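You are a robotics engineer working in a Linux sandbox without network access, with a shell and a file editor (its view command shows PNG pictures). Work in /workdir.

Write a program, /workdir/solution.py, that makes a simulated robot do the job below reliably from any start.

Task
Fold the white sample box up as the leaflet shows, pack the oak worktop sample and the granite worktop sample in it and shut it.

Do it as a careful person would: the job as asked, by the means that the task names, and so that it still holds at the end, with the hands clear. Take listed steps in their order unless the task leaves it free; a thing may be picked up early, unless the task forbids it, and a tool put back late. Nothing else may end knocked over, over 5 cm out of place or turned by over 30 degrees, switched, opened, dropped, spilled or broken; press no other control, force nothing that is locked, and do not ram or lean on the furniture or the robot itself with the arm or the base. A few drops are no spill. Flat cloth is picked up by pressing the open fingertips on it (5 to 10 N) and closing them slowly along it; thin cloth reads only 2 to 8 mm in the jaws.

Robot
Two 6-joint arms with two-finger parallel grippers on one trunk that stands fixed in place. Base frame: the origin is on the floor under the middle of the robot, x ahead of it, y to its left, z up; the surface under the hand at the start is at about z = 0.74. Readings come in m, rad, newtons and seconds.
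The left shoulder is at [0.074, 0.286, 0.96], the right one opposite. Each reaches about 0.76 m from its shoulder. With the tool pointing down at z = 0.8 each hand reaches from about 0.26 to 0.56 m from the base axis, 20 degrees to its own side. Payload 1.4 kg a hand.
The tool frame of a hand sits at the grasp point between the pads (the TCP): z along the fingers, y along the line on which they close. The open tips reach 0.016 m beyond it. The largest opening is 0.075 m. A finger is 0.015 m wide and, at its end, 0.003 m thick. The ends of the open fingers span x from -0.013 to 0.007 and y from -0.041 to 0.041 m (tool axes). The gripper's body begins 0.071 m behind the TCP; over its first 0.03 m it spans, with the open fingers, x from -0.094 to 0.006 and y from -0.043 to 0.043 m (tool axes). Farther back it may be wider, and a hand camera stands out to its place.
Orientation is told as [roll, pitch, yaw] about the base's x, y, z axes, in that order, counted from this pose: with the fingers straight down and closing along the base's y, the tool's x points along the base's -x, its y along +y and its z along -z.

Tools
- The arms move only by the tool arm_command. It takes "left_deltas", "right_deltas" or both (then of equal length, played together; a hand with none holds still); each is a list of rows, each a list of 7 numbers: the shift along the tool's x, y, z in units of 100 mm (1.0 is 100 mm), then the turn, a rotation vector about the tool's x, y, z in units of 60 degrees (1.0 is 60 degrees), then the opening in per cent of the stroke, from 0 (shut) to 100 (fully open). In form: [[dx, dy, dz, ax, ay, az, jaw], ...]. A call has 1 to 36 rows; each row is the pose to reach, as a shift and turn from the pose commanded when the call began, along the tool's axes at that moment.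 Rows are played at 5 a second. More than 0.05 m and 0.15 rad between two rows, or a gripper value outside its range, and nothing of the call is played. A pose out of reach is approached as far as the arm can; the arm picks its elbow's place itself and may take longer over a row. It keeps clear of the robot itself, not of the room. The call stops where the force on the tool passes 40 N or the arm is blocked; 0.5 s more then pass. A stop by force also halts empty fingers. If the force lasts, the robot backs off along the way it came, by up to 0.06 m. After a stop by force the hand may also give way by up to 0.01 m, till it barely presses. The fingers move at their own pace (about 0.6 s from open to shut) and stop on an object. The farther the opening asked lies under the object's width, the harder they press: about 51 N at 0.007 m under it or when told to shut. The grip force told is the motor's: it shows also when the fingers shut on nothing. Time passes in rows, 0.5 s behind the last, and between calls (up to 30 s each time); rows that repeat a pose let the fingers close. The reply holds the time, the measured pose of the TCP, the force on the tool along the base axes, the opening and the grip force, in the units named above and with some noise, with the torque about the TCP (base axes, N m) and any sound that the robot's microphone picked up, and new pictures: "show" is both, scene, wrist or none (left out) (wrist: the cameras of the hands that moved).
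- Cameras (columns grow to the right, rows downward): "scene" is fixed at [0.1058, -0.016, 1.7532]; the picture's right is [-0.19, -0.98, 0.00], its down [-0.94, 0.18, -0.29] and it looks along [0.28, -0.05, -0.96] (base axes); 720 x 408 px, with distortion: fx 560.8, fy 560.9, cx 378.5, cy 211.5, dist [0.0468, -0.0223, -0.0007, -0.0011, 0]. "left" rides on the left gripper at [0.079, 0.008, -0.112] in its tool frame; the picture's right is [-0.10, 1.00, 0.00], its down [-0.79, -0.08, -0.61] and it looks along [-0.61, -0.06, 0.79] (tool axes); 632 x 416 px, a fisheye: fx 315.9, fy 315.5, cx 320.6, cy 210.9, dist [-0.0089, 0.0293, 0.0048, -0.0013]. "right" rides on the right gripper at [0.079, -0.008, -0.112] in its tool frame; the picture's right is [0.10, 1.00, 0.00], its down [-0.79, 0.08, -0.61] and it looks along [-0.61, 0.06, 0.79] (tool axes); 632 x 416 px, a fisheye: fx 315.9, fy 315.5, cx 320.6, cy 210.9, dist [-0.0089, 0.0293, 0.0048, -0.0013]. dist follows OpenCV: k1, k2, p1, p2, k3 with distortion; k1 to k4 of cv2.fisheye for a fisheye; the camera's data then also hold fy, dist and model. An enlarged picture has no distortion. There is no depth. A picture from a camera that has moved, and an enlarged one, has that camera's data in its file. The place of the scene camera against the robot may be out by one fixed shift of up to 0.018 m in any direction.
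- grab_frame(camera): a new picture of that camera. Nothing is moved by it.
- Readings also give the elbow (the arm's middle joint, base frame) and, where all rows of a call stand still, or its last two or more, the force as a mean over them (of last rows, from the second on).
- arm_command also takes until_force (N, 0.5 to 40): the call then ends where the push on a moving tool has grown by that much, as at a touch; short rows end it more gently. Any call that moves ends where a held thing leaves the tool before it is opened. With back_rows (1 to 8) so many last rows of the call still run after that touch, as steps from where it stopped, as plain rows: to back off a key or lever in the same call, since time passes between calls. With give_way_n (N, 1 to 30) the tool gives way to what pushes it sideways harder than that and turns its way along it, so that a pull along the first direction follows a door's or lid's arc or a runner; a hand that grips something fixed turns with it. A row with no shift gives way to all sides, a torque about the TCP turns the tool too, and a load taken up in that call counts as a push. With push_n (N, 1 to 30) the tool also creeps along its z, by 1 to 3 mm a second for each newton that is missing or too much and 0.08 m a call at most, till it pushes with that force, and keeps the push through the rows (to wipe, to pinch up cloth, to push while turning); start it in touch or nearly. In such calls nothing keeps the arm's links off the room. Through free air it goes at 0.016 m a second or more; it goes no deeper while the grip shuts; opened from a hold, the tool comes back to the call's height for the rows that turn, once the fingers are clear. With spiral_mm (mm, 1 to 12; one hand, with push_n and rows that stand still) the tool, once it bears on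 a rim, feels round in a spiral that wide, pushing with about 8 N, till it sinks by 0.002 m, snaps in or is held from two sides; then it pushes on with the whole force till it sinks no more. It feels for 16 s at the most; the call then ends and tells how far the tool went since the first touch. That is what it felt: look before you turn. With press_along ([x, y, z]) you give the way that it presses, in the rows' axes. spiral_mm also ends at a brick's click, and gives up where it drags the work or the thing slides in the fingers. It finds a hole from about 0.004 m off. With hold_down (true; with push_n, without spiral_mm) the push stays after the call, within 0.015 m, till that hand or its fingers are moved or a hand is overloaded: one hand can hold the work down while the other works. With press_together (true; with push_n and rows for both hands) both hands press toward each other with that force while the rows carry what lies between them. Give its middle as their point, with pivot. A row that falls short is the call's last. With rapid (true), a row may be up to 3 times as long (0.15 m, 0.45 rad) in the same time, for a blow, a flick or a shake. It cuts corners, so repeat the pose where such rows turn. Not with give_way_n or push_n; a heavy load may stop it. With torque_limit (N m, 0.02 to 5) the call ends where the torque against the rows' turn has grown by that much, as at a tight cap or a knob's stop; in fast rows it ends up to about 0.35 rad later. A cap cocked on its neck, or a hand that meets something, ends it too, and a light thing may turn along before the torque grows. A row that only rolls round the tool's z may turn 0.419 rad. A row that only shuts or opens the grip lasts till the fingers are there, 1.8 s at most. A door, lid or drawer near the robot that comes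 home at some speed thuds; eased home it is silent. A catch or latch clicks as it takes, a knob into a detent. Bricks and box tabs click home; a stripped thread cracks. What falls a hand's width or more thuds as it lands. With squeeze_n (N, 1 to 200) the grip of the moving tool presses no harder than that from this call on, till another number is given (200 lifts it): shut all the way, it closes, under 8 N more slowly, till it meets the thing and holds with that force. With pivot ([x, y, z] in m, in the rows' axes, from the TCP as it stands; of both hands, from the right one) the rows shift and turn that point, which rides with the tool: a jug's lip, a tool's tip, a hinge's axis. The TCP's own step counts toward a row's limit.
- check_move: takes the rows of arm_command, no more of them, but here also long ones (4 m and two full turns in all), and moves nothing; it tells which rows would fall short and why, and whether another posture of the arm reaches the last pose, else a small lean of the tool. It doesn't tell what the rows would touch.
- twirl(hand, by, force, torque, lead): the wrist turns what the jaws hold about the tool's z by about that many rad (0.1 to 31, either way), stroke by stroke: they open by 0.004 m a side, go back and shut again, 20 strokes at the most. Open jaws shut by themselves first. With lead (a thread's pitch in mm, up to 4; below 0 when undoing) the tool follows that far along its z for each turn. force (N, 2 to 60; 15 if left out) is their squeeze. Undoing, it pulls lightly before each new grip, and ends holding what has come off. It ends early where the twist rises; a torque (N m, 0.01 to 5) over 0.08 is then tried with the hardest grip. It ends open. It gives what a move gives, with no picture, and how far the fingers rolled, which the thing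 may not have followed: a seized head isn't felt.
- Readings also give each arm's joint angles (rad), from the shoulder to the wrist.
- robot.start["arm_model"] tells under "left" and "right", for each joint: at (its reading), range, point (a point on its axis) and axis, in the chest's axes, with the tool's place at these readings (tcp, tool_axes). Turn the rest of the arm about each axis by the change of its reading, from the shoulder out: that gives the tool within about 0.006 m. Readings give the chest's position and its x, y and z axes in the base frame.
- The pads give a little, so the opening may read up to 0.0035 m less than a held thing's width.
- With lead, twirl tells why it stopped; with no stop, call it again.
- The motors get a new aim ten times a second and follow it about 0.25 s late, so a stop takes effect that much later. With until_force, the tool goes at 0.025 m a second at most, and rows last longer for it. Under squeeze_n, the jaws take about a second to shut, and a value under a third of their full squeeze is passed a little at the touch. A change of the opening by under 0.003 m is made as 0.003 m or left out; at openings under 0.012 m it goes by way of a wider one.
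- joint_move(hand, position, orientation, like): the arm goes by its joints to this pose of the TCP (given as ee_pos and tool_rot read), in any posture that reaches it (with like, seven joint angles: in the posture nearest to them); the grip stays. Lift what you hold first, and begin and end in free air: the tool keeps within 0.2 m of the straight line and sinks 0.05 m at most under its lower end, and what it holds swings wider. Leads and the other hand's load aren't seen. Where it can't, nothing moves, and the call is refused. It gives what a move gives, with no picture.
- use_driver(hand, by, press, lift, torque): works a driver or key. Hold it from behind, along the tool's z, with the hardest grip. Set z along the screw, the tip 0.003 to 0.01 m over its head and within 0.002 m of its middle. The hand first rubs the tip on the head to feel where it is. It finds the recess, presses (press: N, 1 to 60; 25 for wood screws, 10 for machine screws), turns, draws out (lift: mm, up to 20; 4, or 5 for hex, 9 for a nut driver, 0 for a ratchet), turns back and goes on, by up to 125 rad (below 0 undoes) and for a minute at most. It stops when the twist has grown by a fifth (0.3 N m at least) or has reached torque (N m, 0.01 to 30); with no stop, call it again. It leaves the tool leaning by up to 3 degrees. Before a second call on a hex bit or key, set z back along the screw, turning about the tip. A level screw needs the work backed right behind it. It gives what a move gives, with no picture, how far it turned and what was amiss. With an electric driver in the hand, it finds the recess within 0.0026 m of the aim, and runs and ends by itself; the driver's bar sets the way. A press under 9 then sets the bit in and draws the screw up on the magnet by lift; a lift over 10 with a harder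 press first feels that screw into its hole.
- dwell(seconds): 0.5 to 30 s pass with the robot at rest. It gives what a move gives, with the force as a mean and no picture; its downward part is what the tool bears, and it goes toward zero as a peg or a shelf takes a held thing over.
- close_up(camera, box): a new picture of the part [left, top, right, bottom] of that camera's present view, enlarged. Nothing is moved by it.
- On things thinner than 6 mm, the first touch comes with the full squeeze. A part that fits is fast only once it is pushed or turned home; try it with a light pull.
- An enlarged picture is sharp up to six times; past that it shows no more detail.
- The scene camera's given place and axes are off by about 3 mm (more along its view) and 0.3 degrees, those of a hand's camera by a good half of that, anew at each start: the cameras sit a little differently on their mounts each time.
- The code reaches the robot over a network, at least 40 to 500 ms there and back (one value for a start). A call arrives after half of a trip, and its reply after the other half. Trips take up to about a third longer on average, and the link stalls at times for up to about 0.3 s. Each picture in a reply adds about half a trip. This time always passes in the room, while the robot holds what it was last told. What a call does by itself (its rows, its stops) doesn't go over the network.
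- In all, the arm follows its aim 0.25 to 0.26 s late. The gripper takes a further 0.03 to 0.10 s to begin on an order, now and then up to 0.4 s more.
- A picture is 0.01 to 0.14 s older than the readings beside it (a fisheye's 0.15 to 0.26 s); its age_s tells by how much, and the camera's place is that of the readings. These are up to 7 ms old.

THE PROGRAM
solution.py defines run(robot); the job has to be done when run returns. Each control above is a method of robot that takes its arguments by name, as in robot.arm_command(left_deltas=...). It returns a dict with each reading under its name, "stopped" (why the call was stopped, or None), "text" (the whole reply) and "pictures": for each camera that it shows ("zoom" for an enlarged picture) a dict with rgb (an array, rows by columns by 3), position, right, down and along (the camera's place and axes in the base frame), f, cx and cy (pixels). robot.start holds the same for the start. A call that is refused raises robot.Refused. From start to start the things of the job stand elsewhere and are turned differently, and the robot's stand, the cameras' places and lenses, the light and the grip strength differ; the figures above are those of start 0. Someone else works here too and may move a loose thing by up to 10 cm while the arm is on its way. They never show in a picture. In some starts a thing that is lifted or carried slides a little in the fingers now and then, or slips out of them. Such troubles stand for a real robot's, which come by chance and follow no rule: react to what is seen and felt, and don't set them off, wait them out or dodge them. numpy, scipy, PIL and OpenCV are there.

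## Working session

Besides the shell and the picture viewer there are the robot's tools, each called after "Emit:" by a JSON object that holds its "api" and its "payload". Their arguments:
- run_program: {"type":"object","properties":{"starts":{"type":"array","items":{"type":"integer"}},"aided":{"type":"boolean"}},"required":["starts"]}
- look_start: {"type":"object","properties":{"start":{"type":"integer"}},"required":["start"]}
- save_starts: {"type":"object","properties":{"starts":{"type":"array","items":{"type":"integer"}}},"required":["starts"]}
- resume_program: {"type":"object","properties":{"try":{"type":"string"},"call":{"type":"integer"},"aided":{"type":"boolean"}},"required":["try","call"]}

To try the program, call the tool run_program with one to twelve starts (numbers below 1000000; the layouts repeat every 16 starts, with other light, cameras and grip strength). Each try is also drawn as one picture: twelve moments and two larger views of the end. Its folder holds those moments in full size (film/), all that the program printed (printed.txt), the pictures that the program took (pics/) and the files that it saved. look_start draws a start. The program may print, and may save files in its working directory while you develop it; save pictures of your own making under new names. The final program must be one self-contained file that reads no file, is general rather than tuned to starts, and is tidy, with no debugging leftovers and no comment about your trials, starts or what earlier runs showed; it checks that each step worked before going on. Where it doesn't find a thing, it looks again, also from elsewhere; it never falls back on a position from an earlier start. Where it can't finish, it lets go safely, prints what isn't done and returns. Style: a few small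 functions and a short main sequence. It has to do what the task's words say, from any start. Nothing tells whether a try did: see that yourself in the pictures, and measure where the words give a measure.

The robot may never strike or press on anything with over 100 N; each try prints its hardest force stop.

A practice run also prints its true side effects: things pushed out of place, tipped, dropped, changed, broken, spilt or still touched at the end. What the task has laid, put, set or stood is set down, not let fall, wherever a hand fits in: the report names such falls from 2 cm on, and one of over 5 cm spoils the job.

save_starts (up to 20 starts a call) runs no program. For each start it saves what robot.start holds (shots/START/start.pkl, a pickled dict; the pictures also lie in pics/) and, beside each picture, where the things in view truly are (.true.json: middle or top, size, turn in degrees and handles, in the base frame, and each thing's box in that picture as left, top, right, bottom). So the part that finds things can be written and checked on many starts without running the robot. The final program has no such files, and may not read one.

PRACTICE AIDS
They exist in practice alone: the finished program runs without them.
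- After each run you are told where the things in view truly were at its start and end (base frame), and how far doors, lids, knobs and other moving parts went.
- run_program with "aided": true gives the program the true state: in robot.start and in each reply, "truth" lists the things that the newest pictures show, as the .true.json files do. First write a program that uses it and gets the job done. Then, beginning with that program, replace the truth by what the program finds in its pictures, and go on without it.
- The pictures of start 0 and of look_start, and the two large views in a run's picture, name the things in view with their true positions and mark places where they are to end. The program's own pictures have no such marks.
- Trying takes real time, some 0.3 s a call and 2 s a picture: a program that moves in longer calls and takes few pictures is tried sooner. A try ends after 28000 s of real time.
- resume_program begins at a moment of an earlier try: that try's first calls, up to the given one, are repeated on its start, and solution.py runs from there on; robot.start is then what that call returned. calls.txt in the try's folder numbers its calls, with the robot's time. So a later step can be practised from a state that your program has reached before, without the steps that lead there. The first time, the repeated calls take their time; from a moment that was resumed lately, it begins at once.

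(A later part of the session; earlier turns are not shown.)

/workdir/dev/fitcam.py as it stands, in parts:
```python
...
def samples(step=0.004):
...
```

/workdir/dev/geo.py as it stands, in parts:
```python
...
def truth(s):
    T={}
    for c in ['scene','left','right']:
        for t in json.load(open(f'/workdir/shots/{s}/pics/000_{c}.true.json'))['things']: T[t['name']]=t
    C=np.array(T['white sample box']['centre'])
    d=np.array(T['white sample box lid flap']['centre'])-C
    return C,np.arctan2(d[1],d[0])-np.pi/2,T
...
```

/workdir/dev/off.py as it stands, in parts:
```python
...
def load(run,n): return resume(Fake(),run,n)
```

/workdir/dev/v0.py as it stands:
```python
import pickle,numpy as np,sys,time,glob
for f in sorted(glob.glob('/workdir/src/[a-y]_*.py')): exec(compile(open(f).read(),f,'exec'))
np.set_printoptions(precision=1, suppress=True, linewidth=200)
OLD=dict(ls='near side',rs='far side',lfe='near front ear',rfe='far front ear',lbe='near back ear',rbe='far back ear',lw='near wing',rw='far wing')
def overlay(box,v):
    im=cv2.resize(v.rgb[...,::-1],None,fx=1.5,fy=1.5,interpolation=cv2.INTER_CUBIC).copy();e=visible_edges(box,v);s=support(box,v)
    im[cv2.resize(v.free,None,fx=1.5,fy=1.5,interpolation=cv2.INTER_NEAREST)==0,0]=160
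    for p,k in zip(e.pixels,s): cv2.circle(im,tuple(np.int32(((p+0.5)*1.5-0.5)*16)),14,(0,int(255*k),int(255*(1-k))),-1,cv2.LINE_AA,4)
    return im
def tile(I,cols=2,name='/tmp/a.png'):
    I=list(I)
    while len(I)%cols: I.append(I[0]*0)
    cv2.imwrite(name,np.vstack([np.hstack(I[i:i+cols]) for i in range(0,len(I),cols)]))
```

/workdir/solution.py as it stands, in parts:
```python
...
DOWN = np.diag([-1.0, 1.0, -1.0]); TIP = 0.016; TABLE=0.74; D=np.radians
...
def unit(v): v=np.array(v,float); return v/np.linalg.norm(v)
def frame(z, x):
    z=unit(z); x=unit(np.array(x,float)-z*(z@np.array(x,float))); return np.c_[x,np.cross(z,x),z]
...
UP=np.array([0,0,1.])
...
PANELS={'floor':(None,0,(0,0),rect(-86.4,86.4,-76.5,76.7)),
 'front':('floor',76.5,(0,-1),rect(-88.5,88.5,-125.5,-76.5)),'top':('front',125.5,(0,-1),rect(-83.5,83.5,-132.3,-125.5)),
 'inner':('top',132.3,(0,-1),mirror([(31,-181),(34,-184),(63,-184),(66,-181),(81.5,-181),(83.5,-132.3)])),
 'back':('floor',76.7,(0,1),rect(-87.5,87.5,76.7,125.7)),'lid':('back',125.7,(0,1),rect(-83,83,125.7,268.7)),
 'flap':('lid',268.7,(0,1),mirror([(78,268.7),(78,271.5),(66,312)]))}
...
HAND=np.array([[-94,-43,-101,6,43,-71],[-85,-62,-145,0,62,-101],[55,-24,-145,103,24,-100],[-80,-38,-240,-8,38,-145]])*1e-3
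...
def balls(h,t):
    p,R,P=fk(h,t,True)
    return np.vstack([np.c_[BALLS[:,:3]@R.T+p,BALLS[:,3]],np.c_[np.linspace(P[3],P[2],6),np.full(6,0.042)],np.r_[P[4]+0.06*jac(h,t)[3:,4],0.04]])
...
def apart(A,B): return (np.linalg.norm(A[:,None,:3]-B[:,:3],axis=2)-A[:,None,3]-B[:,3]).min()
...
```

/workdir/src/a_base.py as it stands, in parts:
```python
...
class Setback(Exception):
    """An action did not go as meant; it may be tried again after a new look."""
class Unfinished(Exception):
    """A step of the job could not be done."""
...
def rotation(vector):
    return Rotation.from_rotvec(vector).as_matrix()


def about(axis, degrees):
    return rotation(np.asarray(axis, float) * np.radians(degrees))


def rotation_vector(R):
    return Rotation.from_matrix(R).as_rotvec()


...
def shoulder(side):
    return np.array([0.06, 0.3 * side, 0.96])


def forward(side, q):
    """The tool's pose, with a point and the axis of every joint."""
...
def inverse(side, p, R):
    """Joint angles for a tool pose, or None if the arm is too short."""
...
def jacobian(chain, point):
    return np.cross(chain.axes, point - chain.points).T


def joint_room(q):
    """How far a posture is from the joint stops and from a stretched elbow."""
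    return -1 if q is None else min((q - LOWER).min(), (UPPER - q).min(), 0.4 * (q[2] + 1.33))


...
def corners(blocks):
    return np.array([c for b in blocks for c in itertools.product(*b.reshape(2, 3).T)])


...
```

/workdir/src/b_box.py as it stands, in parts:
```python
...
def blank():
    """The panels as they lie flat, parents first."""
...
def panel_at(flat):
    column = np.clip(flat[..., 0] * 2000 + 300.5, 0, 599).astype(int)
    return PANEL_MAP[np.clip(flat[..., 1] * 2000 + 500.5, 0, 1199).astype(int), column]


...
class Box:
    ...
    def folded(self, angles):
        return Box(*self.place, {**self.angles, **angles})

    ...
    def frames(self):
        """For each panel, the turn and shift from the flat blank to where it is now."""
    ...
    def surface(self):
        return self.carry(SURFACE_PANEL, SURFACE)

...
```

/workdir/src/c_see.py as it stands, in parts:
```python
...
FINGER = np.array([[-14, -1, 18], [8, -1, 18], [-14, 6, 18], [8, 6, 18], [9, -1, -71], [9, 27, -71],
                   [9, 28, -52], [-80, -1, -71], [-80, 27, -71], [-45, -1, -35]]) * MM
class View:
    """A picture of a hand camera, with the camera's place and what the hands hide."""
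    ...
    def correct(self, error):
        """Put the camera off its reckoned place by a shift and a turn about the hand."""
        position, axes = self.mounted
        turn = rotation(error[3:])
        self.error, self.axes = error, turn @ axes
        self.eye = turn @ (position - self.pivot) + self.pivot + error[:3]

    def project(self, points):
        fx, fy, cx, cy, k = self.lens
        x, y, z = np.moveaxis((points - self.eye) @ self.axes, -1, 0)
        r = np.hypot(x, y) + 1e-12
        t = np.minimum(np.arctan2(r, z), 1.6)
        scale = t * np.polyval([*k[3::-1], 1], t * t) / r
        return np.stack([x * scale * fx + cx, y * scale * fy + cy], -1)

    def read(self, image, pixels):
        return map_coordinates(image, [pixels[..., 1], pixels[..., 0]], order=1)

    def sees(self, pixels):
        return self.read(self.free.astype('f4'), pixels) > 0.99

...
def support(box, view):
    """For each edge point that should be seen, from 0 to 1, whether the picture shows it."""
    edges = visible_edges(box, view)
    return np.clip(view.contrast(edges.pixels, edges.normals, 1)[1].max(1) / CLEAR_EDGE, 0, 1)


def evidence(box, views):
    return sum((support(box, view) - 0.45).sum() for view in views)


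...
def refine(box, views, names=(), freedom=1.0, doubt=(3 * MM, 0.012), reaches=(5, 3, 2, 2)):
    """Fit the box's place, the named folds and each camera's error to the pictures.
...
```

```bash
cd /workdir/src; cat >> c_see.py <<'E'
CELL = 4 * MM
PLAN = np.stack(np.meshgrid(np.arange(0.06, 0.86, CELL), np.arange(-0.72, 0.72, CELL), indexing='ij'), -1)
Ground = namedtuple('Ground', 'seen paler brighter grain')


def ground(view, height=0.0):
    """The picture laid on the table's plan, its colour and brightness taken against the wood's."""
    pixels = view.project(np.dstack([PLAN, np.full(PLAN.shape[:2], TABLE + height)]))
    seen = view.sees(pixels) & (np.linalg.norm(PLAN - view.eye[:2], axis=2) < 2 * (view.eye[2] - TABLE))
    detail = np.abs(view.brightness - cv2.medianBlur(view.brightness, 5))
    chroma, brightness, grain = (view.read(image, pixels) for image in (view.chroma, view.brightness, detail))
    usable = seen & (brightness > np.percentile(brightness[seen], 80) - 0.6)
    wood = usable & (chroma < np.percentile(chroma[usable], 20) + 0.12)
    return Ground(seen, chroma - np.median(chroma[wood]), brightness - np.median(brightness[wood]), grain)


def ramp(value, low, high):
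    return np.clip((value - low) / (high - low), 0, 1)


def matches(feature, seen, silhouette, yaws):
    """Places (score, x, y, yaw) where a shape is filled with the feature and its surround is not."""
    image, found = np.float32((feature - 0.5) * seen), []
    for yaw in yaws:
        shape = silhouette(yaw)
        ring = cv2.dilate(shape, np.ones((9, 9))) - shape
        score = cv2.filter2D(image, -1, shape / shape.sum() - ring / ring.sum(), borderType=cv2.BORDER_CONSTANT)
        found.append((score.max(), *PLAN[np.unravel_index(score.argmax(), score.shape)], yaw))
    return sorted(found, reverse=True)


def box_silhouette(box, eye, yaw):
    """The box turned to this yaw, as it covers the table round its middle when seen from the eye."""
    turned = Box(*box.place[:2], yaw, box.angles)
    R, p = turned.frames()
    shape = np.zeros((201, 201), np.float32)
    for k, panel in enumerate(PANELS.values()):
        points = np.array(panel.outline) * MM @ R[k, :, :2].T + p[k]
        flat = eye + (points - eye) * (eye[2] - TABLE) / np.maximum(eye[2] - points[:, 2:], 0.05)
        cv2.fillPoly(shape, [np.int32(np.round((flat - box.centre)[:, 1::-1] / CELL + 100))], 1)
    return shape


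def locate(box, view, yaws):
    """Look for the box all over a picture; returns a few likely places, the best first."""
    table = ground(view)
    card = ramp(table.paler, 0.08, 0.22) * ramp(table.brighter, -0.6, -0.3)
    likely = []
    for _, *place in matches(card, table.seen, lambda yaw: box_silhouette(box, view.eye, yaw), yaws):
        if len(likely) < 4 and all(cos(place[2] - other.place[2]) < cos(8) for other in likely):
            likely.append(Box(*place, box.angles))
    return likely


SAMPLE = np.array([100, 52, 20]) * MM


def sample_silhouette(yaw):
    x, y, _ = np.moveaxis(np.dstack([*np.mgrid[-20:21, -20:21], np.zeros((41, 41))]) * CELL @ about(UP, yaw), -1, 0)
    return np.float32(ramp(SAMPLE[0] / 2 - abs(x), -CELL, CELL / 2) * ramp(SAMPLE[1] / 2 - abs(y), -CELL, CELL / 2))


def spot_sample(name, view, allowed):
    """The score and the place (x, y, yaw) of what looks most like the sample."""
    table = ground(view, 0.6 * SAMPLE[2])
    if name == 'oak':
        feature = ramp(-table.paler, 0.05, 0.2) * ramp(table.brighter, -1.5, -1.1)
    else:
        paler, brighter, grain = (cv2.blur(image, (3, 3)) for image in table[1:])
        feature = ramp(paler, 0.05, 0.2) * ramp(-brighter, 0.0, 0.25) * ramp(grain, 0.012, 0.03)
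    score, *place = matches(feature, table.seen & allowed, sample_silhouette, range(0, 180, 3))[0]
    return score, np.array(place)


def table_limits(views, box):
    """The x of the table's near edge, and the x and the span in y of the leaflet's foot."""
    flat = np.dstack([PLAN - box.centre[:2], np.zeros(PLAN.shape[:2])]) @ box.axes
    covered = cv2.dilate(np.uint8(panel_at(flat) >= 0), np.ones((5, 5))) > 0
    tables = [ground(view) for view in views]
    seen = sum(t.seen & ~covered for t in tables)
    bare = sum(t.seen & ~covered & (t.paler < 0.13) & (t.brighter > -0.5) for t in tables)
    x, y = PLAN[:, 0, 0], PLAN[0, :, 1]
    middle = abs(y) < 0.45
    off = (seen[:, middle].sum(1) > 30) & (2 * bare[:, middle].sum(1) < seen[:, middle].sum(1))
    edge = x[off & (x < box.centre[0])].max(initial=0.1)
    pale = np.uint8((2 * bare < seen) & (x[:, None] > box.centre[0]))
    _, labels, stats, _ = cv2.connectedComponentsWithStats(cv2.morphologyEx(pale, cv2.MORPH_OPEN, np.ones((7, 7))))
    widths = [(stats[k, cv2.CC_STAT_WIDTH], k) for k in np.unique(labels[:, abs(y - box.centre[1]) < 0.15])[1:]]
    if not widths:
        return edge, (x[-1], 0, 0)
    leaflet = labels == max(widths)[1]
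    foot = x[leaflet.any(1)].min()
    span = y[leaflet[x < foot + 0.06].any(0)]
    return edge, (foot, min(span.min(), span.max() - 0.42), max(span.max(), span.min() + 0.42))


E
cat > d_arm.py <<'E'
# ------------------------------------------------------------------ the arms

# A place for a point of the tool (tip), the tool's axes, the opening, the force to press with
# and the least number of rows. What is left out stays as it was, but a push ends.
Goal = namedtuple('Goal', 'point R jaw push rows tip', defaults=(None, None, None, None, 1, None))
Command = namedtuple('Command', 'p R jaw')


def tool_axes(angles):
    return Rotation.from_euler('xyz', angles).as_matrix() @ DOWN


class Arm:
    """One arm, with the corrections that make its readings agree with its camera."""

    def __init__(self, rig, name):
        self.rig, self.name, self.side = rig, name, 1 if name == 'left' else -1
        self.calibration = np.zeros(15)     # joint offsets, base shift, camera shift and turn
        self.fix = np.zeros(6)              # shift and turn that hold near the present pose
        self.sense = np.zeros(6)            # the way each joint last moved
        self.command = Command(*self.reading(), OPEN)
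        self.aim = None

    @property
    def other(self):
        return next(arm for arm in self.rig.arms if arm is not self)

    def reading(self):
        return np.array(self.rig.last[self.name + '_ee_pos']), tool_axes(self.rig.last[self.name + '_tool_rot'])

    def opening(self):
        return self.rig.last[self.name + '_opening'] / MM

    def joints(self):
        q = inverse(self.side, *self.reading())
        if q is None:
            a, s = self.rig.last[self.name + '_joint angles'], self.side
            q = np.array([-s * a[0], a[1], a[3] - np.pi / 2, a[4], s * (a[5] - np.pi / 2), -s * a[6]])
        return q

    def chain(self, q=None):
        return forward(self.side, (self.joints() if q is None else q) + self.calibration[:6])

    def pose(self, tip=TCP):
        chain = self.chain()
        R = rotation(self.fix[3:]) @ chain.R
        return chain.p + self.calibration[6:9] + self.fix[:3] + R @ tip, R

    def posture(self, p, R):
        """The joint readings at which the tool truly has this pose, or None."""
        q = inverse(self.side, p - self.calibration[6:9] - self.fix[:3], rotation(-self.fix[3:]) @ R)
        return q - self.calibration[:6] if q is not None and joint_room(q - self.calibration[:6]) > 0 else None

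    def strength(self, p, R):
        """About the hardest that the tool can press down in this pose."""
        q = self.posture(p, R)
        if q is None:
            return 0
        J = jacobian(self.chain(q), p)
        return 0.185 / np.linalg.norm(J / STIFFNESS @ J[2])

    def command_for(self, goal, previous):
        """The pose to ask of the soft joints so that the tool gets to a goal and presses as told."""
        q = self.posture(goal.point - goal.R @ goal.tip, goal.R)
        if q is None:
            raise Setback('a pose is out of reach')
        self.sense = np.where(abs(q - previous) > 3e-4, np.clip((q - previous) / 0.002, -1, 1), self.sense)
        chain = forward(self.side, q)
        give = goal.push @ jacobian(chain, chain.p + chain.R @ goal.tip) / STIFFNESS
        give *= min(1, 0.185 / (1e-9 + np.linalg.norm(forward(self.side, q + give).p - chain.p)))
        return Command(*forward(self.side, q + STICTION * self.sense + give)[:2], goal.jaw), q

    def rows(self, *goals):
        start = self.aim or Goal(*self.pose(), self.command.jaw, np.zeros(3), 1, TCP)
        rows, q = [], self.joints()
        for goal in goals:
            kept = start._replace(push=np.zeros(3))
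            goal = Goal(*(old if new is None else new for old, new in zip(kept, goal)))
            turn = rotation_vector(goal.R @ start.R.T)
            count = int(np.ceil(max(goal.rows, np.linalg.norm(goal.point - start.point) / 0.02,
                                    np.linalg.norm(turn) / 0.1, np.linalg.norm(goal.push - start.push) / 5) - 1e-6))
            for share in np.arange(1, count + 1) / count:
                between = Goal(*(a + (b - a) * share for a, b in zip(start, goal)))
                command, q = self.command_for(between._replace(R=rotation(turn * share) @ start.R), q)
                rows.append(command)
            start = goal
        self.aim = start
        return rows

    def move(self, *goals, **options):
        self.rig.play({self: self.rows(*goals)}, **options)

    def relax(self):
        """Take the place that the hand has got to as its aim; returns a goal that ends its push."""
        push = self.aim.push if self.aim else np.zeros(3)
        self.aim = Goal(*self.pose(), self.command.jaw, push, 1, TCP)
        return self.aim._replace(push=None, rows=3)

    def swing(self, q):
        """Go to a posture by the joints."""
        p, R = forward(self.side, q)[:2]
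        like = [-self.side * q[0], q[1], 0, q[2] + np.pi / 2, q[3], self.side * q[4] + np.pi / 2, -self.side * q[5]]
        self.rig.call('joint_move', hand=self.name, position=p.tolist(), like=[float(a) for a in like],
                      orientation=Rotation.from_matrix(R @ DOWN).as_euler('xyz').tolist())
        self.command = Command(p, R, self.command.jaw)

    def outline(self):
        """Clouds of points whose hulls cover the fingers and the rest of the hand."""
        p, R = self.pose()
        fingers = [(FINGER + [0, self.opening() * MM / 2, 0]) * [1, s, 1] for s in (1, -1)]
        return [points @ R.T + p for points in fingers + [corners(block[None]) for block in PALM]]

    def camera(self, picture):
        """Place and axes of the camera in the tool frame, as the robot tells them."""
        p, R = self.reading()
        return R.T @ (picture['position'] - p), R.T @ np.c_[picture['right'], picture['down'], picture['along']]

    def look(self):
        picture = self.rig.call('grab_frame', camera=self.name)['pictures'][self.name]
        self.fix = np.zeros(6)
        mount = self.camera(picture)
        eye, axes, pivot = true_camera(self.side, self.calibration, self.joints(), mount)
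        view = View(picture, eye, axes, pivot, self.outline()[:3] + self.other.outline())
        view.joints, view.mount = self.joints(), mount
        return view


def true_camera(side, calibration, q, mount):
    p, R = forward(side, q + calibration[:6])[:2]
    p = p + calibration[6:9]
    return p + R @ (mount[0] + calibration[9:12]), R @ rotation(calibration[12:]) @ mount[1], p


def short_steps(start, rows):
    """Rows (a command for each arm) cut up so that none is too long for the robot."""
    steps = []
    for row in rows:
        turns = [rotation_vector(b.R @ a.R.T) for a, b in zip(start, row)]
        count = int(np.ceil(max(1, *(np.linalg.norm(b.p - a.p) / 0.048 for a, b in zip(start, row)),
                                *(np.linalg.norm(turn) / 0.145 for turn in turns))))
        steps += [[Command(a.p + (b.p - a.p) * share, rotation(turn * share) @ a.R, b.jaw)
                   for a, b, turn in zip(start, row, turns)] for share in np.arange(1, count + 1) / count]
        start = row
    return steps


def delta(start, to):
    shift, turn = start.R.T @ (to.p - start.p) * 10, rotation_vector(start.R.T @ to.R) * 3 / np.pi
    return [*shift.tolist(), *turn.tolist(), float(np.clip(100 * to.jaw / OPEN, 0, 100))]


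class Rig:
    """The robot, and what is known of the things on the table."""

    def __init__(self, robot):
        self.robot, self.last = robot, robot.start
        self.arms = Arm(self, 'left'), Arm(self, 'right')
        self.box = None
        self.samples = {}
        self.table_edge, self.leaflet = 0.1, (0.52, -0.5, 0.5)
        self.clicked = False

    @property
    def lid_arm(self):
        return self.arms[self.box.lid_side < 0]

    @property
    def front_arm(self):
        return self.lid_arm.other

    def call(self, tool, **arguments):
        try:
            reply = getattr(self.robot, tool)(**arguments)
        except self.robot.Refused as refusal:
            raise Setback(f'refused: {refusal}') from None
        if 'left_ee_pos' in reply:
            self.last = reply
        self.clicked |= bool(re.search(r'heard.*click', reply['text']))
        return reply

    def play(self, paths, pressing=False, carrying=False, **options):
        """Play the arms' rows together. A stop is a setback unless the hand is meant to press hard."""
        todo = [[paths[arm][min(i, len(paths[arm]) - 1)] if arm in paths else arm.command for arm in self.arms]
                for i in range(max(map(len, paths.values())))]
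        moving, slips = list(paths), 0
        while todo:
            rows = short_steps([arm.command for arm in self.arms], todo)
            now, todo = rows[:36], rows[36:]
            deltas = {arm.name + '_deltas': [delta(arm.command, row[k]) for row in now]
                      for k, arm in enumerate(self.arms) if arm in moving}
            reply = self.call('arm_command', show='none', **deltas, **options)
            stop, short = reply['stopped'] or '', 'out of reach' in reply['text']
            for arm, command in zip(self.arms, now[-1]):
                halted = stop or short and arm in moving
                arm.command = Command(*arm.reading(), command.jaw) if halted else command
            if 'left the tool' in stop and not carrying and slips < 4:
                todo = rows[max(0, int(re.search(r'row (\d+)', stop)[1]) - 2):]
                moving, slips, options = self.arms, slips + 1, {}
            elif stop or short:
                for arm in self.arms if stop else moving:
                    arm.aim = None
                if pressing:
                    return
                raise Setback(stop or 'a pose is out of reach')


E
cat > e_plan.py <<'E'
# ------------------------------------------------------- planning and travel

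def obstacles(rig, angles=None, box=None):
    """Points on all that stands up from the table."""
    points = [(box or rig.box).folded(angles or {}).surface()] if rig.box else [np.empty((0, 3))]
    top = np.array(list(itertools.product(np.linspace(-0.5, 0.5, 7), np.linspace(-0.5, 0.5, 4), [1]))) * SAMPLE
    points += [top @ about(UP, yaw).T + [x, y, TABLE] for x, y, yaw in rig.samples.values()]
    points = np.vstack(points)
    return points[points[:, 2] > TABLE + 6 * MM]


def clearance(rig, p, R, points, blocks=PALM):
    """Distance of the hand from the table, the trunk, the leaflet and the given points."""
    x, y, z = (np.vstack([PALM_CORNERS, TCP]) @ R.T + p).T
    foot, right, left = rig.leaflet
    gaps = [z[:-1] - TABLE, np.maximum(x - 0.165, z - 0.9),
            np.max([foot + 0.3 * (z - TABLE) - x, right - y, y - left, z - TABLE - 0.27], axis=0)]
    if len(points):
        local = ((points - p) @ R)[:, None]
        gaps.append(np.maximum(blocks[:, :3] - local, local - blocks[:, 3:]).max(2))
    return min(gap.min() for gap in gaps)


def body(arm):
    """Balls that cover an arm where it is and where it is told to be."""
    told = inverse(arm.side, *arm.command[:2])
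    return np.vstack([balls(arm.chain(q)) for q in (arm.joints(), told) if q is not None])


# A way to do an action: the arm, what else was chosen, its drawback and the poses
# that it passes, each as a goal with the points that the hand must keep off there.
Option = namedtuple('Option', 'arm choice cost stations')


def merit(option, busy):
    arm, room, gap = option.arm, 1, 1
    for goal, points in option.stations:
        p = goal.point - goal.R @ goal.tip
        q = arm.posture(p, goal.R)
        room = min(room, joint_room(q))
        if room < 0.05:
            return -np.inf
        gap = min(gap, clearance(arm.rig, p, goal.R, points))
        if busy is not None:
            gap = min(gap, 0.6 * apart(balls(arm.chain(q)), busy))
        if gap < 2 * MM:
            return -np.inf
    return min(room / 0.25, 1) + min(gap / 0.02, 1) - option.cost


def choose(options, busy=None):
    """The option that keeps best off the joint stops, the things about and the busy balls."""
    best, score = None, -np.inf
    for option in options:
        if 2 - option.cost > score and (value := merit(option, busy)) > score:
            best, score = option, value
    if best is None:
        raise Setback('no way to reach it')
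    return best.arm, best.choice


def raised(arm, q, height):
    """A posture like q with the hand at least so high, drawn in if it has to be."""
    p, R = arm.chain(q)[:2]
    inward = unit((shoulder(arm.side) - p) * [1, 1, 0])
    for back in (0, 0.03, 0.06, 0.1) if p[2] < height else ():
        high = arm.posture(p + inward * back + UP * (height - p[2]) + arm.calibration[6:9], R)
        if joint_room(high) > 0.02:
            return high
    return q


def route(arm, end):
    """Postures that lead to the end through free air, no higher than need be."""
    start, points, busy = arm.joints(), obstacles(arm.rig), body(arm.other)
    floor = min(arm.chain(start).p[2], arm.chain(end).p[2], TABLE + 0.1) - 0.025
    best = None
    for height in (0, 0.85, 0.9, 0.96, 1.02, 1.08):
        stops = [start, raised(arm, start, height), raised(arm, end, height), end]
        path = [q for a, b in zip(stops, stops[1:])
                for q in np.linspace(a, b, int(abs(b - a).max() / 0.08) + 2)[[*range(1, int(abs(b - a).max() / 0.08) + 2), -1]]
                if abs(b - a).max() > 0]
        gaps = [min(clearance(arm.rig, c.p, c.R, points, HAND), apart(balls(c), busy), c.p[2] - floor)
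                for c in map(arm.chain, path)]
        lack = np.sum(np.maximum(0.02 - np.array(gaps), 0) ** 2)
        if best is None or lack < 0.8 * best[0] - 1e-5:
            best = lack, path
    return best[1]


def travel(arm, goal, **options):
    """Bring a free hand to a goal."""
    goal = goal._replace(jaw=arm.command.jaw if goal.jaw is None else goal.jaw, push=np.zeros(3),
                         tip=TCP if goal.tip is None else goal.tip)
    arm.fix = np.zeros(6)
    end = arm.posture(goal.point - goal.R @ goal.tip, goal.R)
    if end is None:
        raise Setback('a pose is out of reach')
    rows = [Command(*forward(arm.side, q)[:2], goal.jaw) for q in route(arm, end) or [end]]
    arm.rig.play({arm: rows}, squeeze_n=200, **options)
    if abs(arm.joints() - end).max() > 0.035:
        arm.swing(end)
    arm.aim, arm.sense = goal, np.zeros(6)


EYE = np.array([79, 0, -112]) * MM
SIGHT = np.array([-sin(23), 0, cos(23)])


def park(arm):
    """Take the hand out of the way, with its camera towards the middle of the table."""
    p = np.array([0.27, 0.36 * arm.side, 0.97])
    if np.linalg.norm(arm.pose()[0] - p) > 0.02:
        inward = unit([0.16, -0.36 * arm.side, 0])
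        travel(arm, Goal(p, frame(inward * sin(25) - UP * cos(25), -inward), OPEN))


def face(arm, target, distance=0.36, headings=(0, -30, -60, -90, 30)):
    """Bring the camera to where it sees a place well; headings count outwards from straight ahead."""
    points, outward = obstacles(arm.rig), unit((target - shoulder(arm.side)) * [1, 1, 0])

    def options():
        for rank, heading in enumerate(headings):
            for lean in (0, 12, 24, 36):
                R = frame(outward * sin(lean) - UP * cos(lean), about(UP, heading * arm.side) @ [-1, 0, 0])
                goal = Goal(target - R @ (EYE + distance * SIGHT), R, OPEN, tip=TCP)
                yield Option(arm, goal, rank / 5 + lean / 60, [(goal, points), (goal._replace(tip=3 * TIP), points)])

    travel(arm, choose(options(), body(arm.other))[1])
    return arm.look()


E
cat > f_find.py <<'E'
# ------------------------------------------------------------ finding things

def agreement(box, view):
    """The share of the box's edges that a picture bears out; 0 if it shows too few."""
    shown = support(box, view)
    return shown.mean() if len(shown) > 40 else 0


def register(box, view, yaws):
    """Find the flat blank in a picture whose camera may be some degrees off; returns a sighting or None."""
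    best = None
    for guess in [box] + locate(box, view, yaws):
        view.correct(np.zeros(6))
        _, information = refine(guess, [view], freedom=0, doubt=(0.02, 0.08), reaches=(24, 16, 12, 8, 5, 3, 2, 2))
        score = evidence(guess, [view])
        if agreement(guess, view) > 0.7 and score > 35 and (best is None or score > best[0]):
            best = score, guess, view.error, information[3:, 3:]
    if best is None:
        return None
    view.correct(best[2])
    noise = np.linalg.inv(best[3]) + np.diag(np.repeat([1e-3, 3e-3], 3) ** 2)
    return Sighting(view, best[1], np.linalg.cholesky(np.linalg.inv(noise)).T)


Sighting = namedtuple('Sighting', 'view box weight')


def calibrate(rig, sightings):
    """Solve for both arms' errors and the blank's place from all sightings of the flat blank."""
    spread = np.tile([0.035] * 6 + [0.002] * 6 + [0.003] * 3, 2)

    def misses(x):
        box, result = Box(*x[30:]), [x[:30] / spread]
        for arm, calibration in zip(rig.arms, x[:30].reshape(2, 15)):
            for view, seen, weight in sightings[arm]:
                eye, axes, _ = true_camera(arm.side, calibration, view.joints, view.mount)
                back = about(UP, seen.place[2] - box.place[2])
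                turn = rotation_vector(back @ axes @ view.axes.T)
                shift = back @ (eye - box.centre) + seen.centre - view.eye
                result.append(weight @ np.r_[shift + np.cross(turn, view.pivot - view.eye), turn])
        return np.concatenate(result)

    start = np.r_[rig.arms[0].calibration, rig.arms[1].calibration, rig.box.place]
    x = least_squares(misses, start, x_scale=np.r_[spread, 0.01, 0.01, 1], loss='soft_l1', f_scale=3).x
    rig.box = Box(*x[30:])
    for arm, calibration in zip(rig.arms, x[:30].reshape(2, 15)):
        arm.calibration, arm.aim = calibration, None


LOOKOUTS = ((0.43, 0.0), (0.45, -0.18), (0.45, 0.18), (0.33, 0.0), (0.55, 0.0))
# Poses over the blank for calibration: roll, lean outwards and sideways, setback and height.
STUDIES = ((0, 0.1, 0, 0.05, 0.17), (-75, 0.3, 0.3, 0.04, 0.13), (-40, 0.7, -0.3, 0.02, 0.1),
           (0, 0.3, 0.5, 0.1, 0.09), (40, 0.7, 0.3, 0.02, 0.14), (75, 0.2, -0.4, 0.05, 0.1),
           (0, 0, -0.3, 0.12, 0.09))


def study_poses(arm):
    middle = arm.rig.box.at(0, 60, 0)
    out = unit((middle - shoulder(arm.side)) * [1, 1, 0])
    across = np.cross(UP, out) * arm.side
    for roll, lean, tilt, back, height in STUDIES:
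        R = frame(out * lean + across * tilt - UP, -out * cos(roll) - across * sin(roll))
        for p in (middle + UP * height - out * (back + more) for more in np.arange(0, 0.2, 0.01)):
            p[0] = max(p[0], 0.28)
            if joint_room(arm.posture(p, R)) > 0.12 and clearance(arm.rig, p, R, []) > 0.03:
                yield Goal(p, R, OPEN)
                break


def first_sighting(rig, arm):
    for x, y in LOOKOUTS:
        view = face(arm, np.array([x, y, TABLE]), 0.45)
        sighting = register(rig.box or Box(x, y, 0), view, range(-90, 270, 5))
        if sighting:
            return sighting
    raise Unfinished('the flat box was not found')


def survey(rig):
    """Find the flat blank, calibrate both arms on it and find the table's edge and the leaflet."""
    sightings = {arm: [] for arm in rig.arms}
    for arm in sorted(rig.arms, key=lambda arm: -arm.side * arm.pose()[0][1]):
        park(arm)
    for arm in rig.arms:
        sightings[arm].append(first_sighting(rig, arm))
        rig.box = rig.box or sightings[arm][0].box
        calibrate(rig, sightings)
        rig.leaflet = rig.box.surface()[:, 0].max(), -0.5, 0.5
        for goal in study_poses(arm):
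            travel(arm, goal)
            sighting = register(rig.box, arm.look(), rig.box.place[2] + np.arange(-8, 9, 4))
            if sighting:
                sightings[arm].append(sighting)
                calibrate(rig, sightings)
        if len(sightings[arm]) < 4:
            raise Unfinished(f'the {arm.name} arm could not be calibrated on the flat box')
        park(arm)
    views = []
    for arm in rig.arms:
        views.append(face(arm, np.array([0.43, 0.06 * arm.side, TABLE]), 0.4, (-90, -75)))
        park(arm)
    rig.table_edge, rig.leaflet = table_limits(views, rig.box)


E
cat > /workdir/dev/hooks.py <<'E'


# ---- development hooks
import pickle, time, traceback
np.set_printoptions(precision=1, suppress=True, linewidth=200)
LOG=[];VIEWS=[];N=[0];TRUTH=[{}];RIG=[None]
TN={'left side':'near side','right side':'far side','left front ear':'near front ear','right front ear':'far front ear','left back ear':'near back ear','right back ear':'far back ear','front wall':'front','wall top':'top','inner wall':'inner','back wall':'back','lid':'lid','lid flap':'flap','left lid wing':'near wing','right lid wing':'far wing'}
def tr(r):
    T=r['truth'] if isinstance(r['truth'],list) else r['truth']['things']
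    return {t['name'].replace('white sample box','box').replace('box ',''):t for t in T}
def ab(k): return ''.join(w[0] for w in k.split()) if ' ' in k else k
def state(rig):
    return pickle.dumps(([{k:v for k,v in vars(a).items() if k!='rig'} for a in rig.arms],{k:v for k,v in vars(rig).items() if k not in('robot','arms','last','box')},None if rig.box is None else (rig.box.place,rig.box.angles),{k:v for k,v in rig.last.items() if k not in('pictures','arm_model')}))
def plain(x):
    if isinstance(x,tuple) and hasattr(x,'_fields'): return ('NT',type(x).__name__,tuple(x))
    return x
def state(rig):
    return pickle.dumps(([{k:plain(v) for k,v in vars(a).items() if k!='rig'} for a in rig.arms],{k:v for k,v in vars(rig).items() if k not in('robot','arms','last','box')},None if rig.box is None else (rig.box.place,rig.box.angles),{k:v for k,v in rig.last.items() if k not in('pictures','arm_model')}))
def restore(robot,run,n):
    log=pickle.load(open(f'/workdir/runs/{run}/log.pkl','rb'));arms,d,box,last=pickle.loads(log[n])
    st=robot.start;robot.start=last;rig=Rig(robot);robot.start=st;vars(rig).update(d);rig.box=box and Box(*box[0],box[1])
    for a,v in zip(rig.arms,arms): vars(a).update({k:globals()[x[1]](*x[2]) if isinstance(x,tuple) and len(x)==3 and isinstance(x[0],str) else x for k,x in v.items()})
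    LOG[:]=log[:n];N[0]=n;return rig
_call=Rig.call
def call(self,tool,**kw):
    LOG.append(state(self));RIG[0]=self
    try: r=_call(self,tool,**kw)
    except Setback: LOG.pop();raise
    N[0]+=1
    if r.get('stopped'): print(f'[{N[0]}] STOP',r['stopped'][:90])
    if 'out of reach' in r['text']: print(f'[{N[0]}]',[l[:120] for l in r['text'].split('\n') if 'out of reach' in l])
    if re.search('heard',r['text']): print(f'[{N[0]}]',re.findall('heard.{0,30}',r['text']))
    if tool=='joint_move': print(f'[{N[0]}] swing')
    if tool=='grab_frame' and 'truth' in r: TRUTH[0]={**TRUTH[0],**tr(r)};TRUTH[1:]=[tr(r)]
    return r
Rig.call=call
_look=Arm.look
def look(self):
    v=_look(self);b=self.rig.box;v.n=N[0]
    VIEWS.append(dict(n=N[0],hand=self.name,lens=v.lens,jpg=cv2.imencode('.png',v.rgb)[1],mounted=v.mounted,pivot=v.pivot,free=np.packbits(v.free),joints=v.joints,mount=v.mount,box=b and (b.place,dict(b.angles)),truth=TRUTH[-1],tag=[f.name for f in traceback.extract_stack()[-5:-1]]));return v
Arm.look=look
def err(rig):
    b=TRUTH[0].get('box')
    if not b or not rig.box: return ''
    return f"err {(rig.box.place[:2]-b['centre'][:2])*1e3} {(rig.box.place[2]-b['yaw']+90)%180-90:.1f}"
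def where(arm,tag='',tip=None):
    tip=(arm.aim.tip if arm.aim else TCP) if tip is None else tip;p,R=arm.pose(tip);B=arm.rig.box
    print(f"[{N[0]}] {tag} {arm.name[0]} tip {B.axes.T@(p-B.centre)*1e3}"+(f" aim {B.axes.T@(arm.aim.point-B.centre)*1e3}" if arm.aim else '')+f" F {B.axes.T@arm.rig.last[arm.name+'_force']} o {arm.opening():.1f}")
def peek(rig,tag=''):
    old={k:t.get('now') for k,t in TRUTH[0].items()};rig.call('grab_frame',camera='scene')
    print(f'[{N[0]}] peek {tag}',err(rig),' '.join(f"{ab(TN[k])}={t['now']}" for k,t in TRUTH[-1].items() if k in TN and abs(t['now']-(old.get(k) or 0))>1))
def run(robot):
    rig=restore(robot,*FROM) if FROM else Rig(robot)
    try: main(rig)
    except Exception: print(traceback.format_exc(limit=-3)[-700:])
    LOG.append(state(rig));pickle.dump(LOG,open('log.pkl','wb'));pickle.dump(VIEWS,open('views.pkl','wb'))
E
cat > /workdir/dev/mk.sh <<'E'
cat /workdir/src/[a-y]_*.py /workdir/dev/hooks.py /workdir/dev/$1 > /workdir/solution.py
E
cd /workdir/dev; cat > h1.py <<'E'
FROM=None
_cal=calibrate
def calibrate(rig,s):
    _cal(rig,s);k=[x for a in rig.arms for x in s[a]][-1];v=k.view
    print(f'[{N[0]}]',f'{agreement(k.box,v):.2f}',len(support(k.box,v)),(v.error[:3]+rig.box.centre-k.box.centre)*1e3,np.degrees(v.error[3:]),err(rig))
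def main(rig):
    survey(rig);print(rig.table_edge,rig.leaflet)
    for a in rig.arms:
        print(np.degrees(a.calibration[:6]),a.calibration[6:12]*1e3,np.degrees(a.calibration[12:]))
        for x,y in((0.45,0.33),(0.45,0.48)):
            v=face(a,np.array([x,y*a.side,TABLE]),0.4,(-90,-60,0))
            n='oak' if a.side>0 else 'granite';s,p=spot_sample(n,v,PLAN[...,0]>rig.table_edge);t=TRUTH[0].get(n+' worktop sample')
            print(n,round(s,2),t and ((p[:2]-t['centre'][:2])*1e3,(p[2]-t['yaw']+90)%180-90))
E
sh mk.sh h1.py
cat > fake.py <<'E'
class Fake:
    """kinematic stand-in: goes exactly where it is told"""
    class Refused(Exception): pass
    def __init__(s,n=0):
        s.start=pickle.load(open(f'/workdir/shots/{n}/start.pkl','rb'));s.cur={k:v for k,v in s.start.items() if k!='truth'};s.cur.update(stopped=None,text='');s.calls=0;s.rows=0
    def arm_command(s,show=None,**kw):
        s.calls+=1
        for h in('left','right'):
            if h+'_deltas' in kw:
                d=np.array(kw[h+'_deltas'][-1]);R=tool_axes(s.cur[h+'_tool_rot']);s.rows+=len(kw[h+'_deltas'])
                s.cur[h+'_ee_pos']=np.array(s.cur[h+'_ee_pos'])+R@d[:3]/10;s.cur[h+'_tool_rot']=Rotation.from_matrix(R@rotation(d[3:6]*np.pi/3)@DOWN).as_euler('xyz');s.cur[h+'_opening']=max(d[6]*0.00075,0.002)
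        return dict(s.cur)
    def joint_move(s,hand,position,orientation,like):
        s.calls+=1;s.cur[hand+'_ee_pos']=position;s.cur[hand+'_tool_rot']=orientation;return dict(s.cur)
    def grab_frame(s,camera): s.calls+=1;return dict(s.cur)
    def dwell(s,seconds): s.calls+=1;return dict(s.cur)
E
cat > t1.py <<'E'
exec(open('v0.py').read());exec(open('fake.py').read())
from geo import truth
for n in range(16):
    t=time.time();rig=Rig(Fake(n));C,yaw,T=truth(n)
    for arm in rig.arms: park(arm)
    o=[]
    for arm in rig.arms:
        v=face(arm,np.array([.43,0,TABLE]),0.45);o.append(arm.pose()[0].round(2).tolist());rig.box=Box(*C[:2],np.degrees(yaw));rig.leaflet = rig.box.surface()[:, 0].max(), -0.5, 0.5
        G=list(study_poses(arm));[travel(arm,g) for g in G];o.append(len(G));face(arm, np.array([0.43, 0.06 * arm.side, TABLE]), 0.4, (-90, -75));o.append(arm.pose()[0].round(2).tolist());park(arm)
    print(n,o,rig.robot.calls,rig.robot.rows,round(time.time()-t,1))
E
python3 t1.py
```

```text
0 [[0.24, 0.07, 0.99], 6, [0.39, 0.17, 0.98], [0.24, -0.07, 0.99], 6, [0.39, -0.17, 0.98]] 24 334 0.4
1 [[0.24, 0.07, 0.99], 7, [0.39, 0.17, 0.98], [0.24, -0.07, 0.99], 7, [0.39, -0.17, 0.98]] 26 353 0.4
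2 [[0.24, 0.07, 0.99], 7, [0.39, 0.17, 0.98], [0.24, -0.07, 0.99], 7, [0.39, -0.17, 0.98]] 26 339 0.4
3 [[0.24, 0.07, 0.99], 7, [0.39, 0.17, 0.98], [0.24, -0.07, 0.99], 7, [0.39, -0.17, 0.98]] 26 326 0.4
4 [[0.24, 0.07, 0.99], 4, [0.39, 0.17, 0.98], [0.24, -0.07, 0.99], 4, [0.39, -0.17, 0.98]] 20 290 0.4
5 [[0.24, 0.07, 0.99], 6, [0.39, 0.17, 0.98], [0.24, -0.07, 0.99], 6, [0.39, -0.17, 0.98]] 24 321 0.4
6 [[0.24, 0.07, 0.99], 7, [0.39, 0.17, 0.98], [0.24, -0.07, 0.99], 7, [0.39, -0.17, 0.98]] 26 325 0.4
7 [[0.24, 0.07, 0.99], 6, [0.39, 0.17, 0.98], [0.24, -0.07, 0.99], 6, [0.39, -0.17, 0.98]] 24 311 0.4
8 [[0.24, 0.07, 0.99], 7, [0.39, 0.17, 0.98], [0.24, -0.07, 0.99], 7, [0.39, -0.17, 0.98]] 26 344 0.5
9 [[0.24, 0.07, 0.99], 7, [0.39, 0.17, 0.98], [0.24, -0.07, 0.99], 7, [0.39, -0.17, 0.98]] 26 337 0.4
10 [[0.24, 0.07, 0.99], 7, [0.39, 0.17, 0.98], [0.24, -0.07, 0.99], 7, [0.39, -0.17, 0.98]] 26 327 0.5
11 [[0.24, 0.07, 0.99], 7, [0.39, 0.17, 0.98], [0.24, -0.07, 0.99], 7, [0.39, -0.17, 0.98]] 26 329 0.4
12 [[0.24, 0.07, 0.99], 4, [0.39, 0.17, 0.98], [0.24, -0.07, 0.99], 5, [0.39, -0.17, 0.98]] 21 317 0.4
13 [[0.24, 0.07, 0.99], 4, [0.39, 0.17, 0.98], [0.24, -0.07, 0.99], 4, [0.39, -0.17, 0.98]] 20 294 0.4
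14 [[0.24, 0.07, 0.99], 6, [0.39, 0.17, 0.98], [0.24, -0.07, 0.99], 7, [0.39, -0.17, 0.98]] 25 349 0.4
15 [[0.24, 0.07, 0.99], 6, [0.39, 0.17, 0.98], [0.24, -0.07, 0.99], 6, [0.39, -0.17, 0.98]] 24 323 0.4
```

```bash
cd /workdir/src; python3 - <<'E'
s=open('f_find.py').read()
s=s.replace("""        for p in (middle + UP * height - out * (back + more) for more in np.arange(0, 0.2, 0.01)):
            p[0] = max(p[0], 0.28)
            if joint_room(arm.posture(p, R)) > 0.12 and clearance(arm.rig, p, R, []) > 0.03:""","""        for more in sorted(np.arange(-0.1, 0.2, 0.01), key=abs):
            p = np.maximum(middle + UP * height - out * (back + more), [0.28, -1, 0])
            if joint_room(arm.posture(p, R)) > 0.12 and clearance(arm.rig, p, R, []) > 0.02:""")
s=s.replace("LOOKOUTS = ((0.43, 0.0), (0.45, -0.18), (0.45, 0.18), (0.33, 0.0), (0.55, 0.0))","LOOKOUTS = ((0.46, 0.0), (0.46, -0.18), (0.46, 0.18), (0.38, 0.0), (0.56, 0.0))")
open('f_find.py','w').write(s)
E
cd ../dev; python3 t1.py | cut -c1-120; sh mk.sh h1.py
```

```text
0 [[0.24, 0.07, 0.99], 7, [0.39, 0.17, 0.98], [0.24, -0.07, 0.99], 7, [0.39, -0.17, 0.98]] 26 345 0.5
1 [[0.24, 0.07, 0.99], 7, [0.39, 0.17, 0.98], [0.24, -0.07, 0.99], 7, [0.39, -0.17, 0.98]] 26 353 0.4
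2 [[0.24, 0.07, 0.99], 7, [0.39, 0.17, 0.98], [0.24, -0.07, 0.99], 7, [0.39, -0.17, 0.98]] 26 339 0.4
3 [[0.24, 0.07, 0.99], 7, [0.39, 0.17, 0.98], [0.24, -0.07, 0.99], 7, [0.39, -0.17, 0.98]] 26 326 0.4
4 [[0.24, 0.07, 0.99], 6, [0.39, 0.17, 0.98], [0.24, -0.07, 0.99], 6, [0.39, -0.17, 0.98]] 24 313 0.4
5 [[0.24, 0.07, 0.99], 7, [0.39, 0.17, 0.98], [0.24, -0.07, 0.99], 7, [0.39, -0.17, 0.98]] 26 336 0.4
6 [[0.24, 0.07, 0.99], 7, [0.39, 0.17, 0.98], [0.24, -0.07, 0.99], 7, [0.39, -0.17, 0.98]] 26 325 0.4
7 [[0.24, 0.07, 0.99], 7, [0.39, 0.17, 0.98], [0.24, -0.07, 0.99], 7, [0.39, -0.17, 0.98]] 26 324 0.4
8 [[0.24, 0.07, 0.99], 7, [0.39, 0.17, 0.98], [0.24, -0.07, 0.99], 7, [0.39, -0.17, 0.98]] 26 344 0.5
9 [[0.24, 0.07, 0.99], 7, [0.39, 0.17, 0.98], [0.24, -0.07, 0.99], 7, [0.39, -0.17, 0.98]] 26 337 0.5
10 [[0.24, 0.07, 0.99], 7, [0.39, 0.17, 0.98], [0.24, -0.07, 0.99], 7, [0.39, -0.17, 0.98]] 26 327 0.4
11 [[0.24, 0.07, 0.99], 7, [0.39, 0.17, 0.98], [0.24, -0.07, 0.99], 7, [0.39, -0.17, 0.98]] 26 329 0.5
12 [[0.24, 0.07, 0.99], 7, [0.39, 0.17, 0.98], [0.24, -0.07, 0.99], 7, [0.39, -0.17, 0.98]] 26 353 0.5
13 [[0.24, 0.07, 0.99], 7, [0.39, 0.17, 0.98], [0.24, -0.07, 0.99], 7, [0.39, -0.17, 0.98]] 26 337 0.5
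14 [[0.24, 0.07, 0.99], 7, [0.39, 0.17, 0.98], [0.24, -0.07, 0.99], 7, [0.39, -0.17, 0.98]] 26 354 0.5
15 [[0.24, 0.07, 0.99], 7, [0.39, 0.17, 0.98], [0.24, -0.07, 0.99], 7, [0.39, -0.17, 0.98]] 26 336 0.5
```

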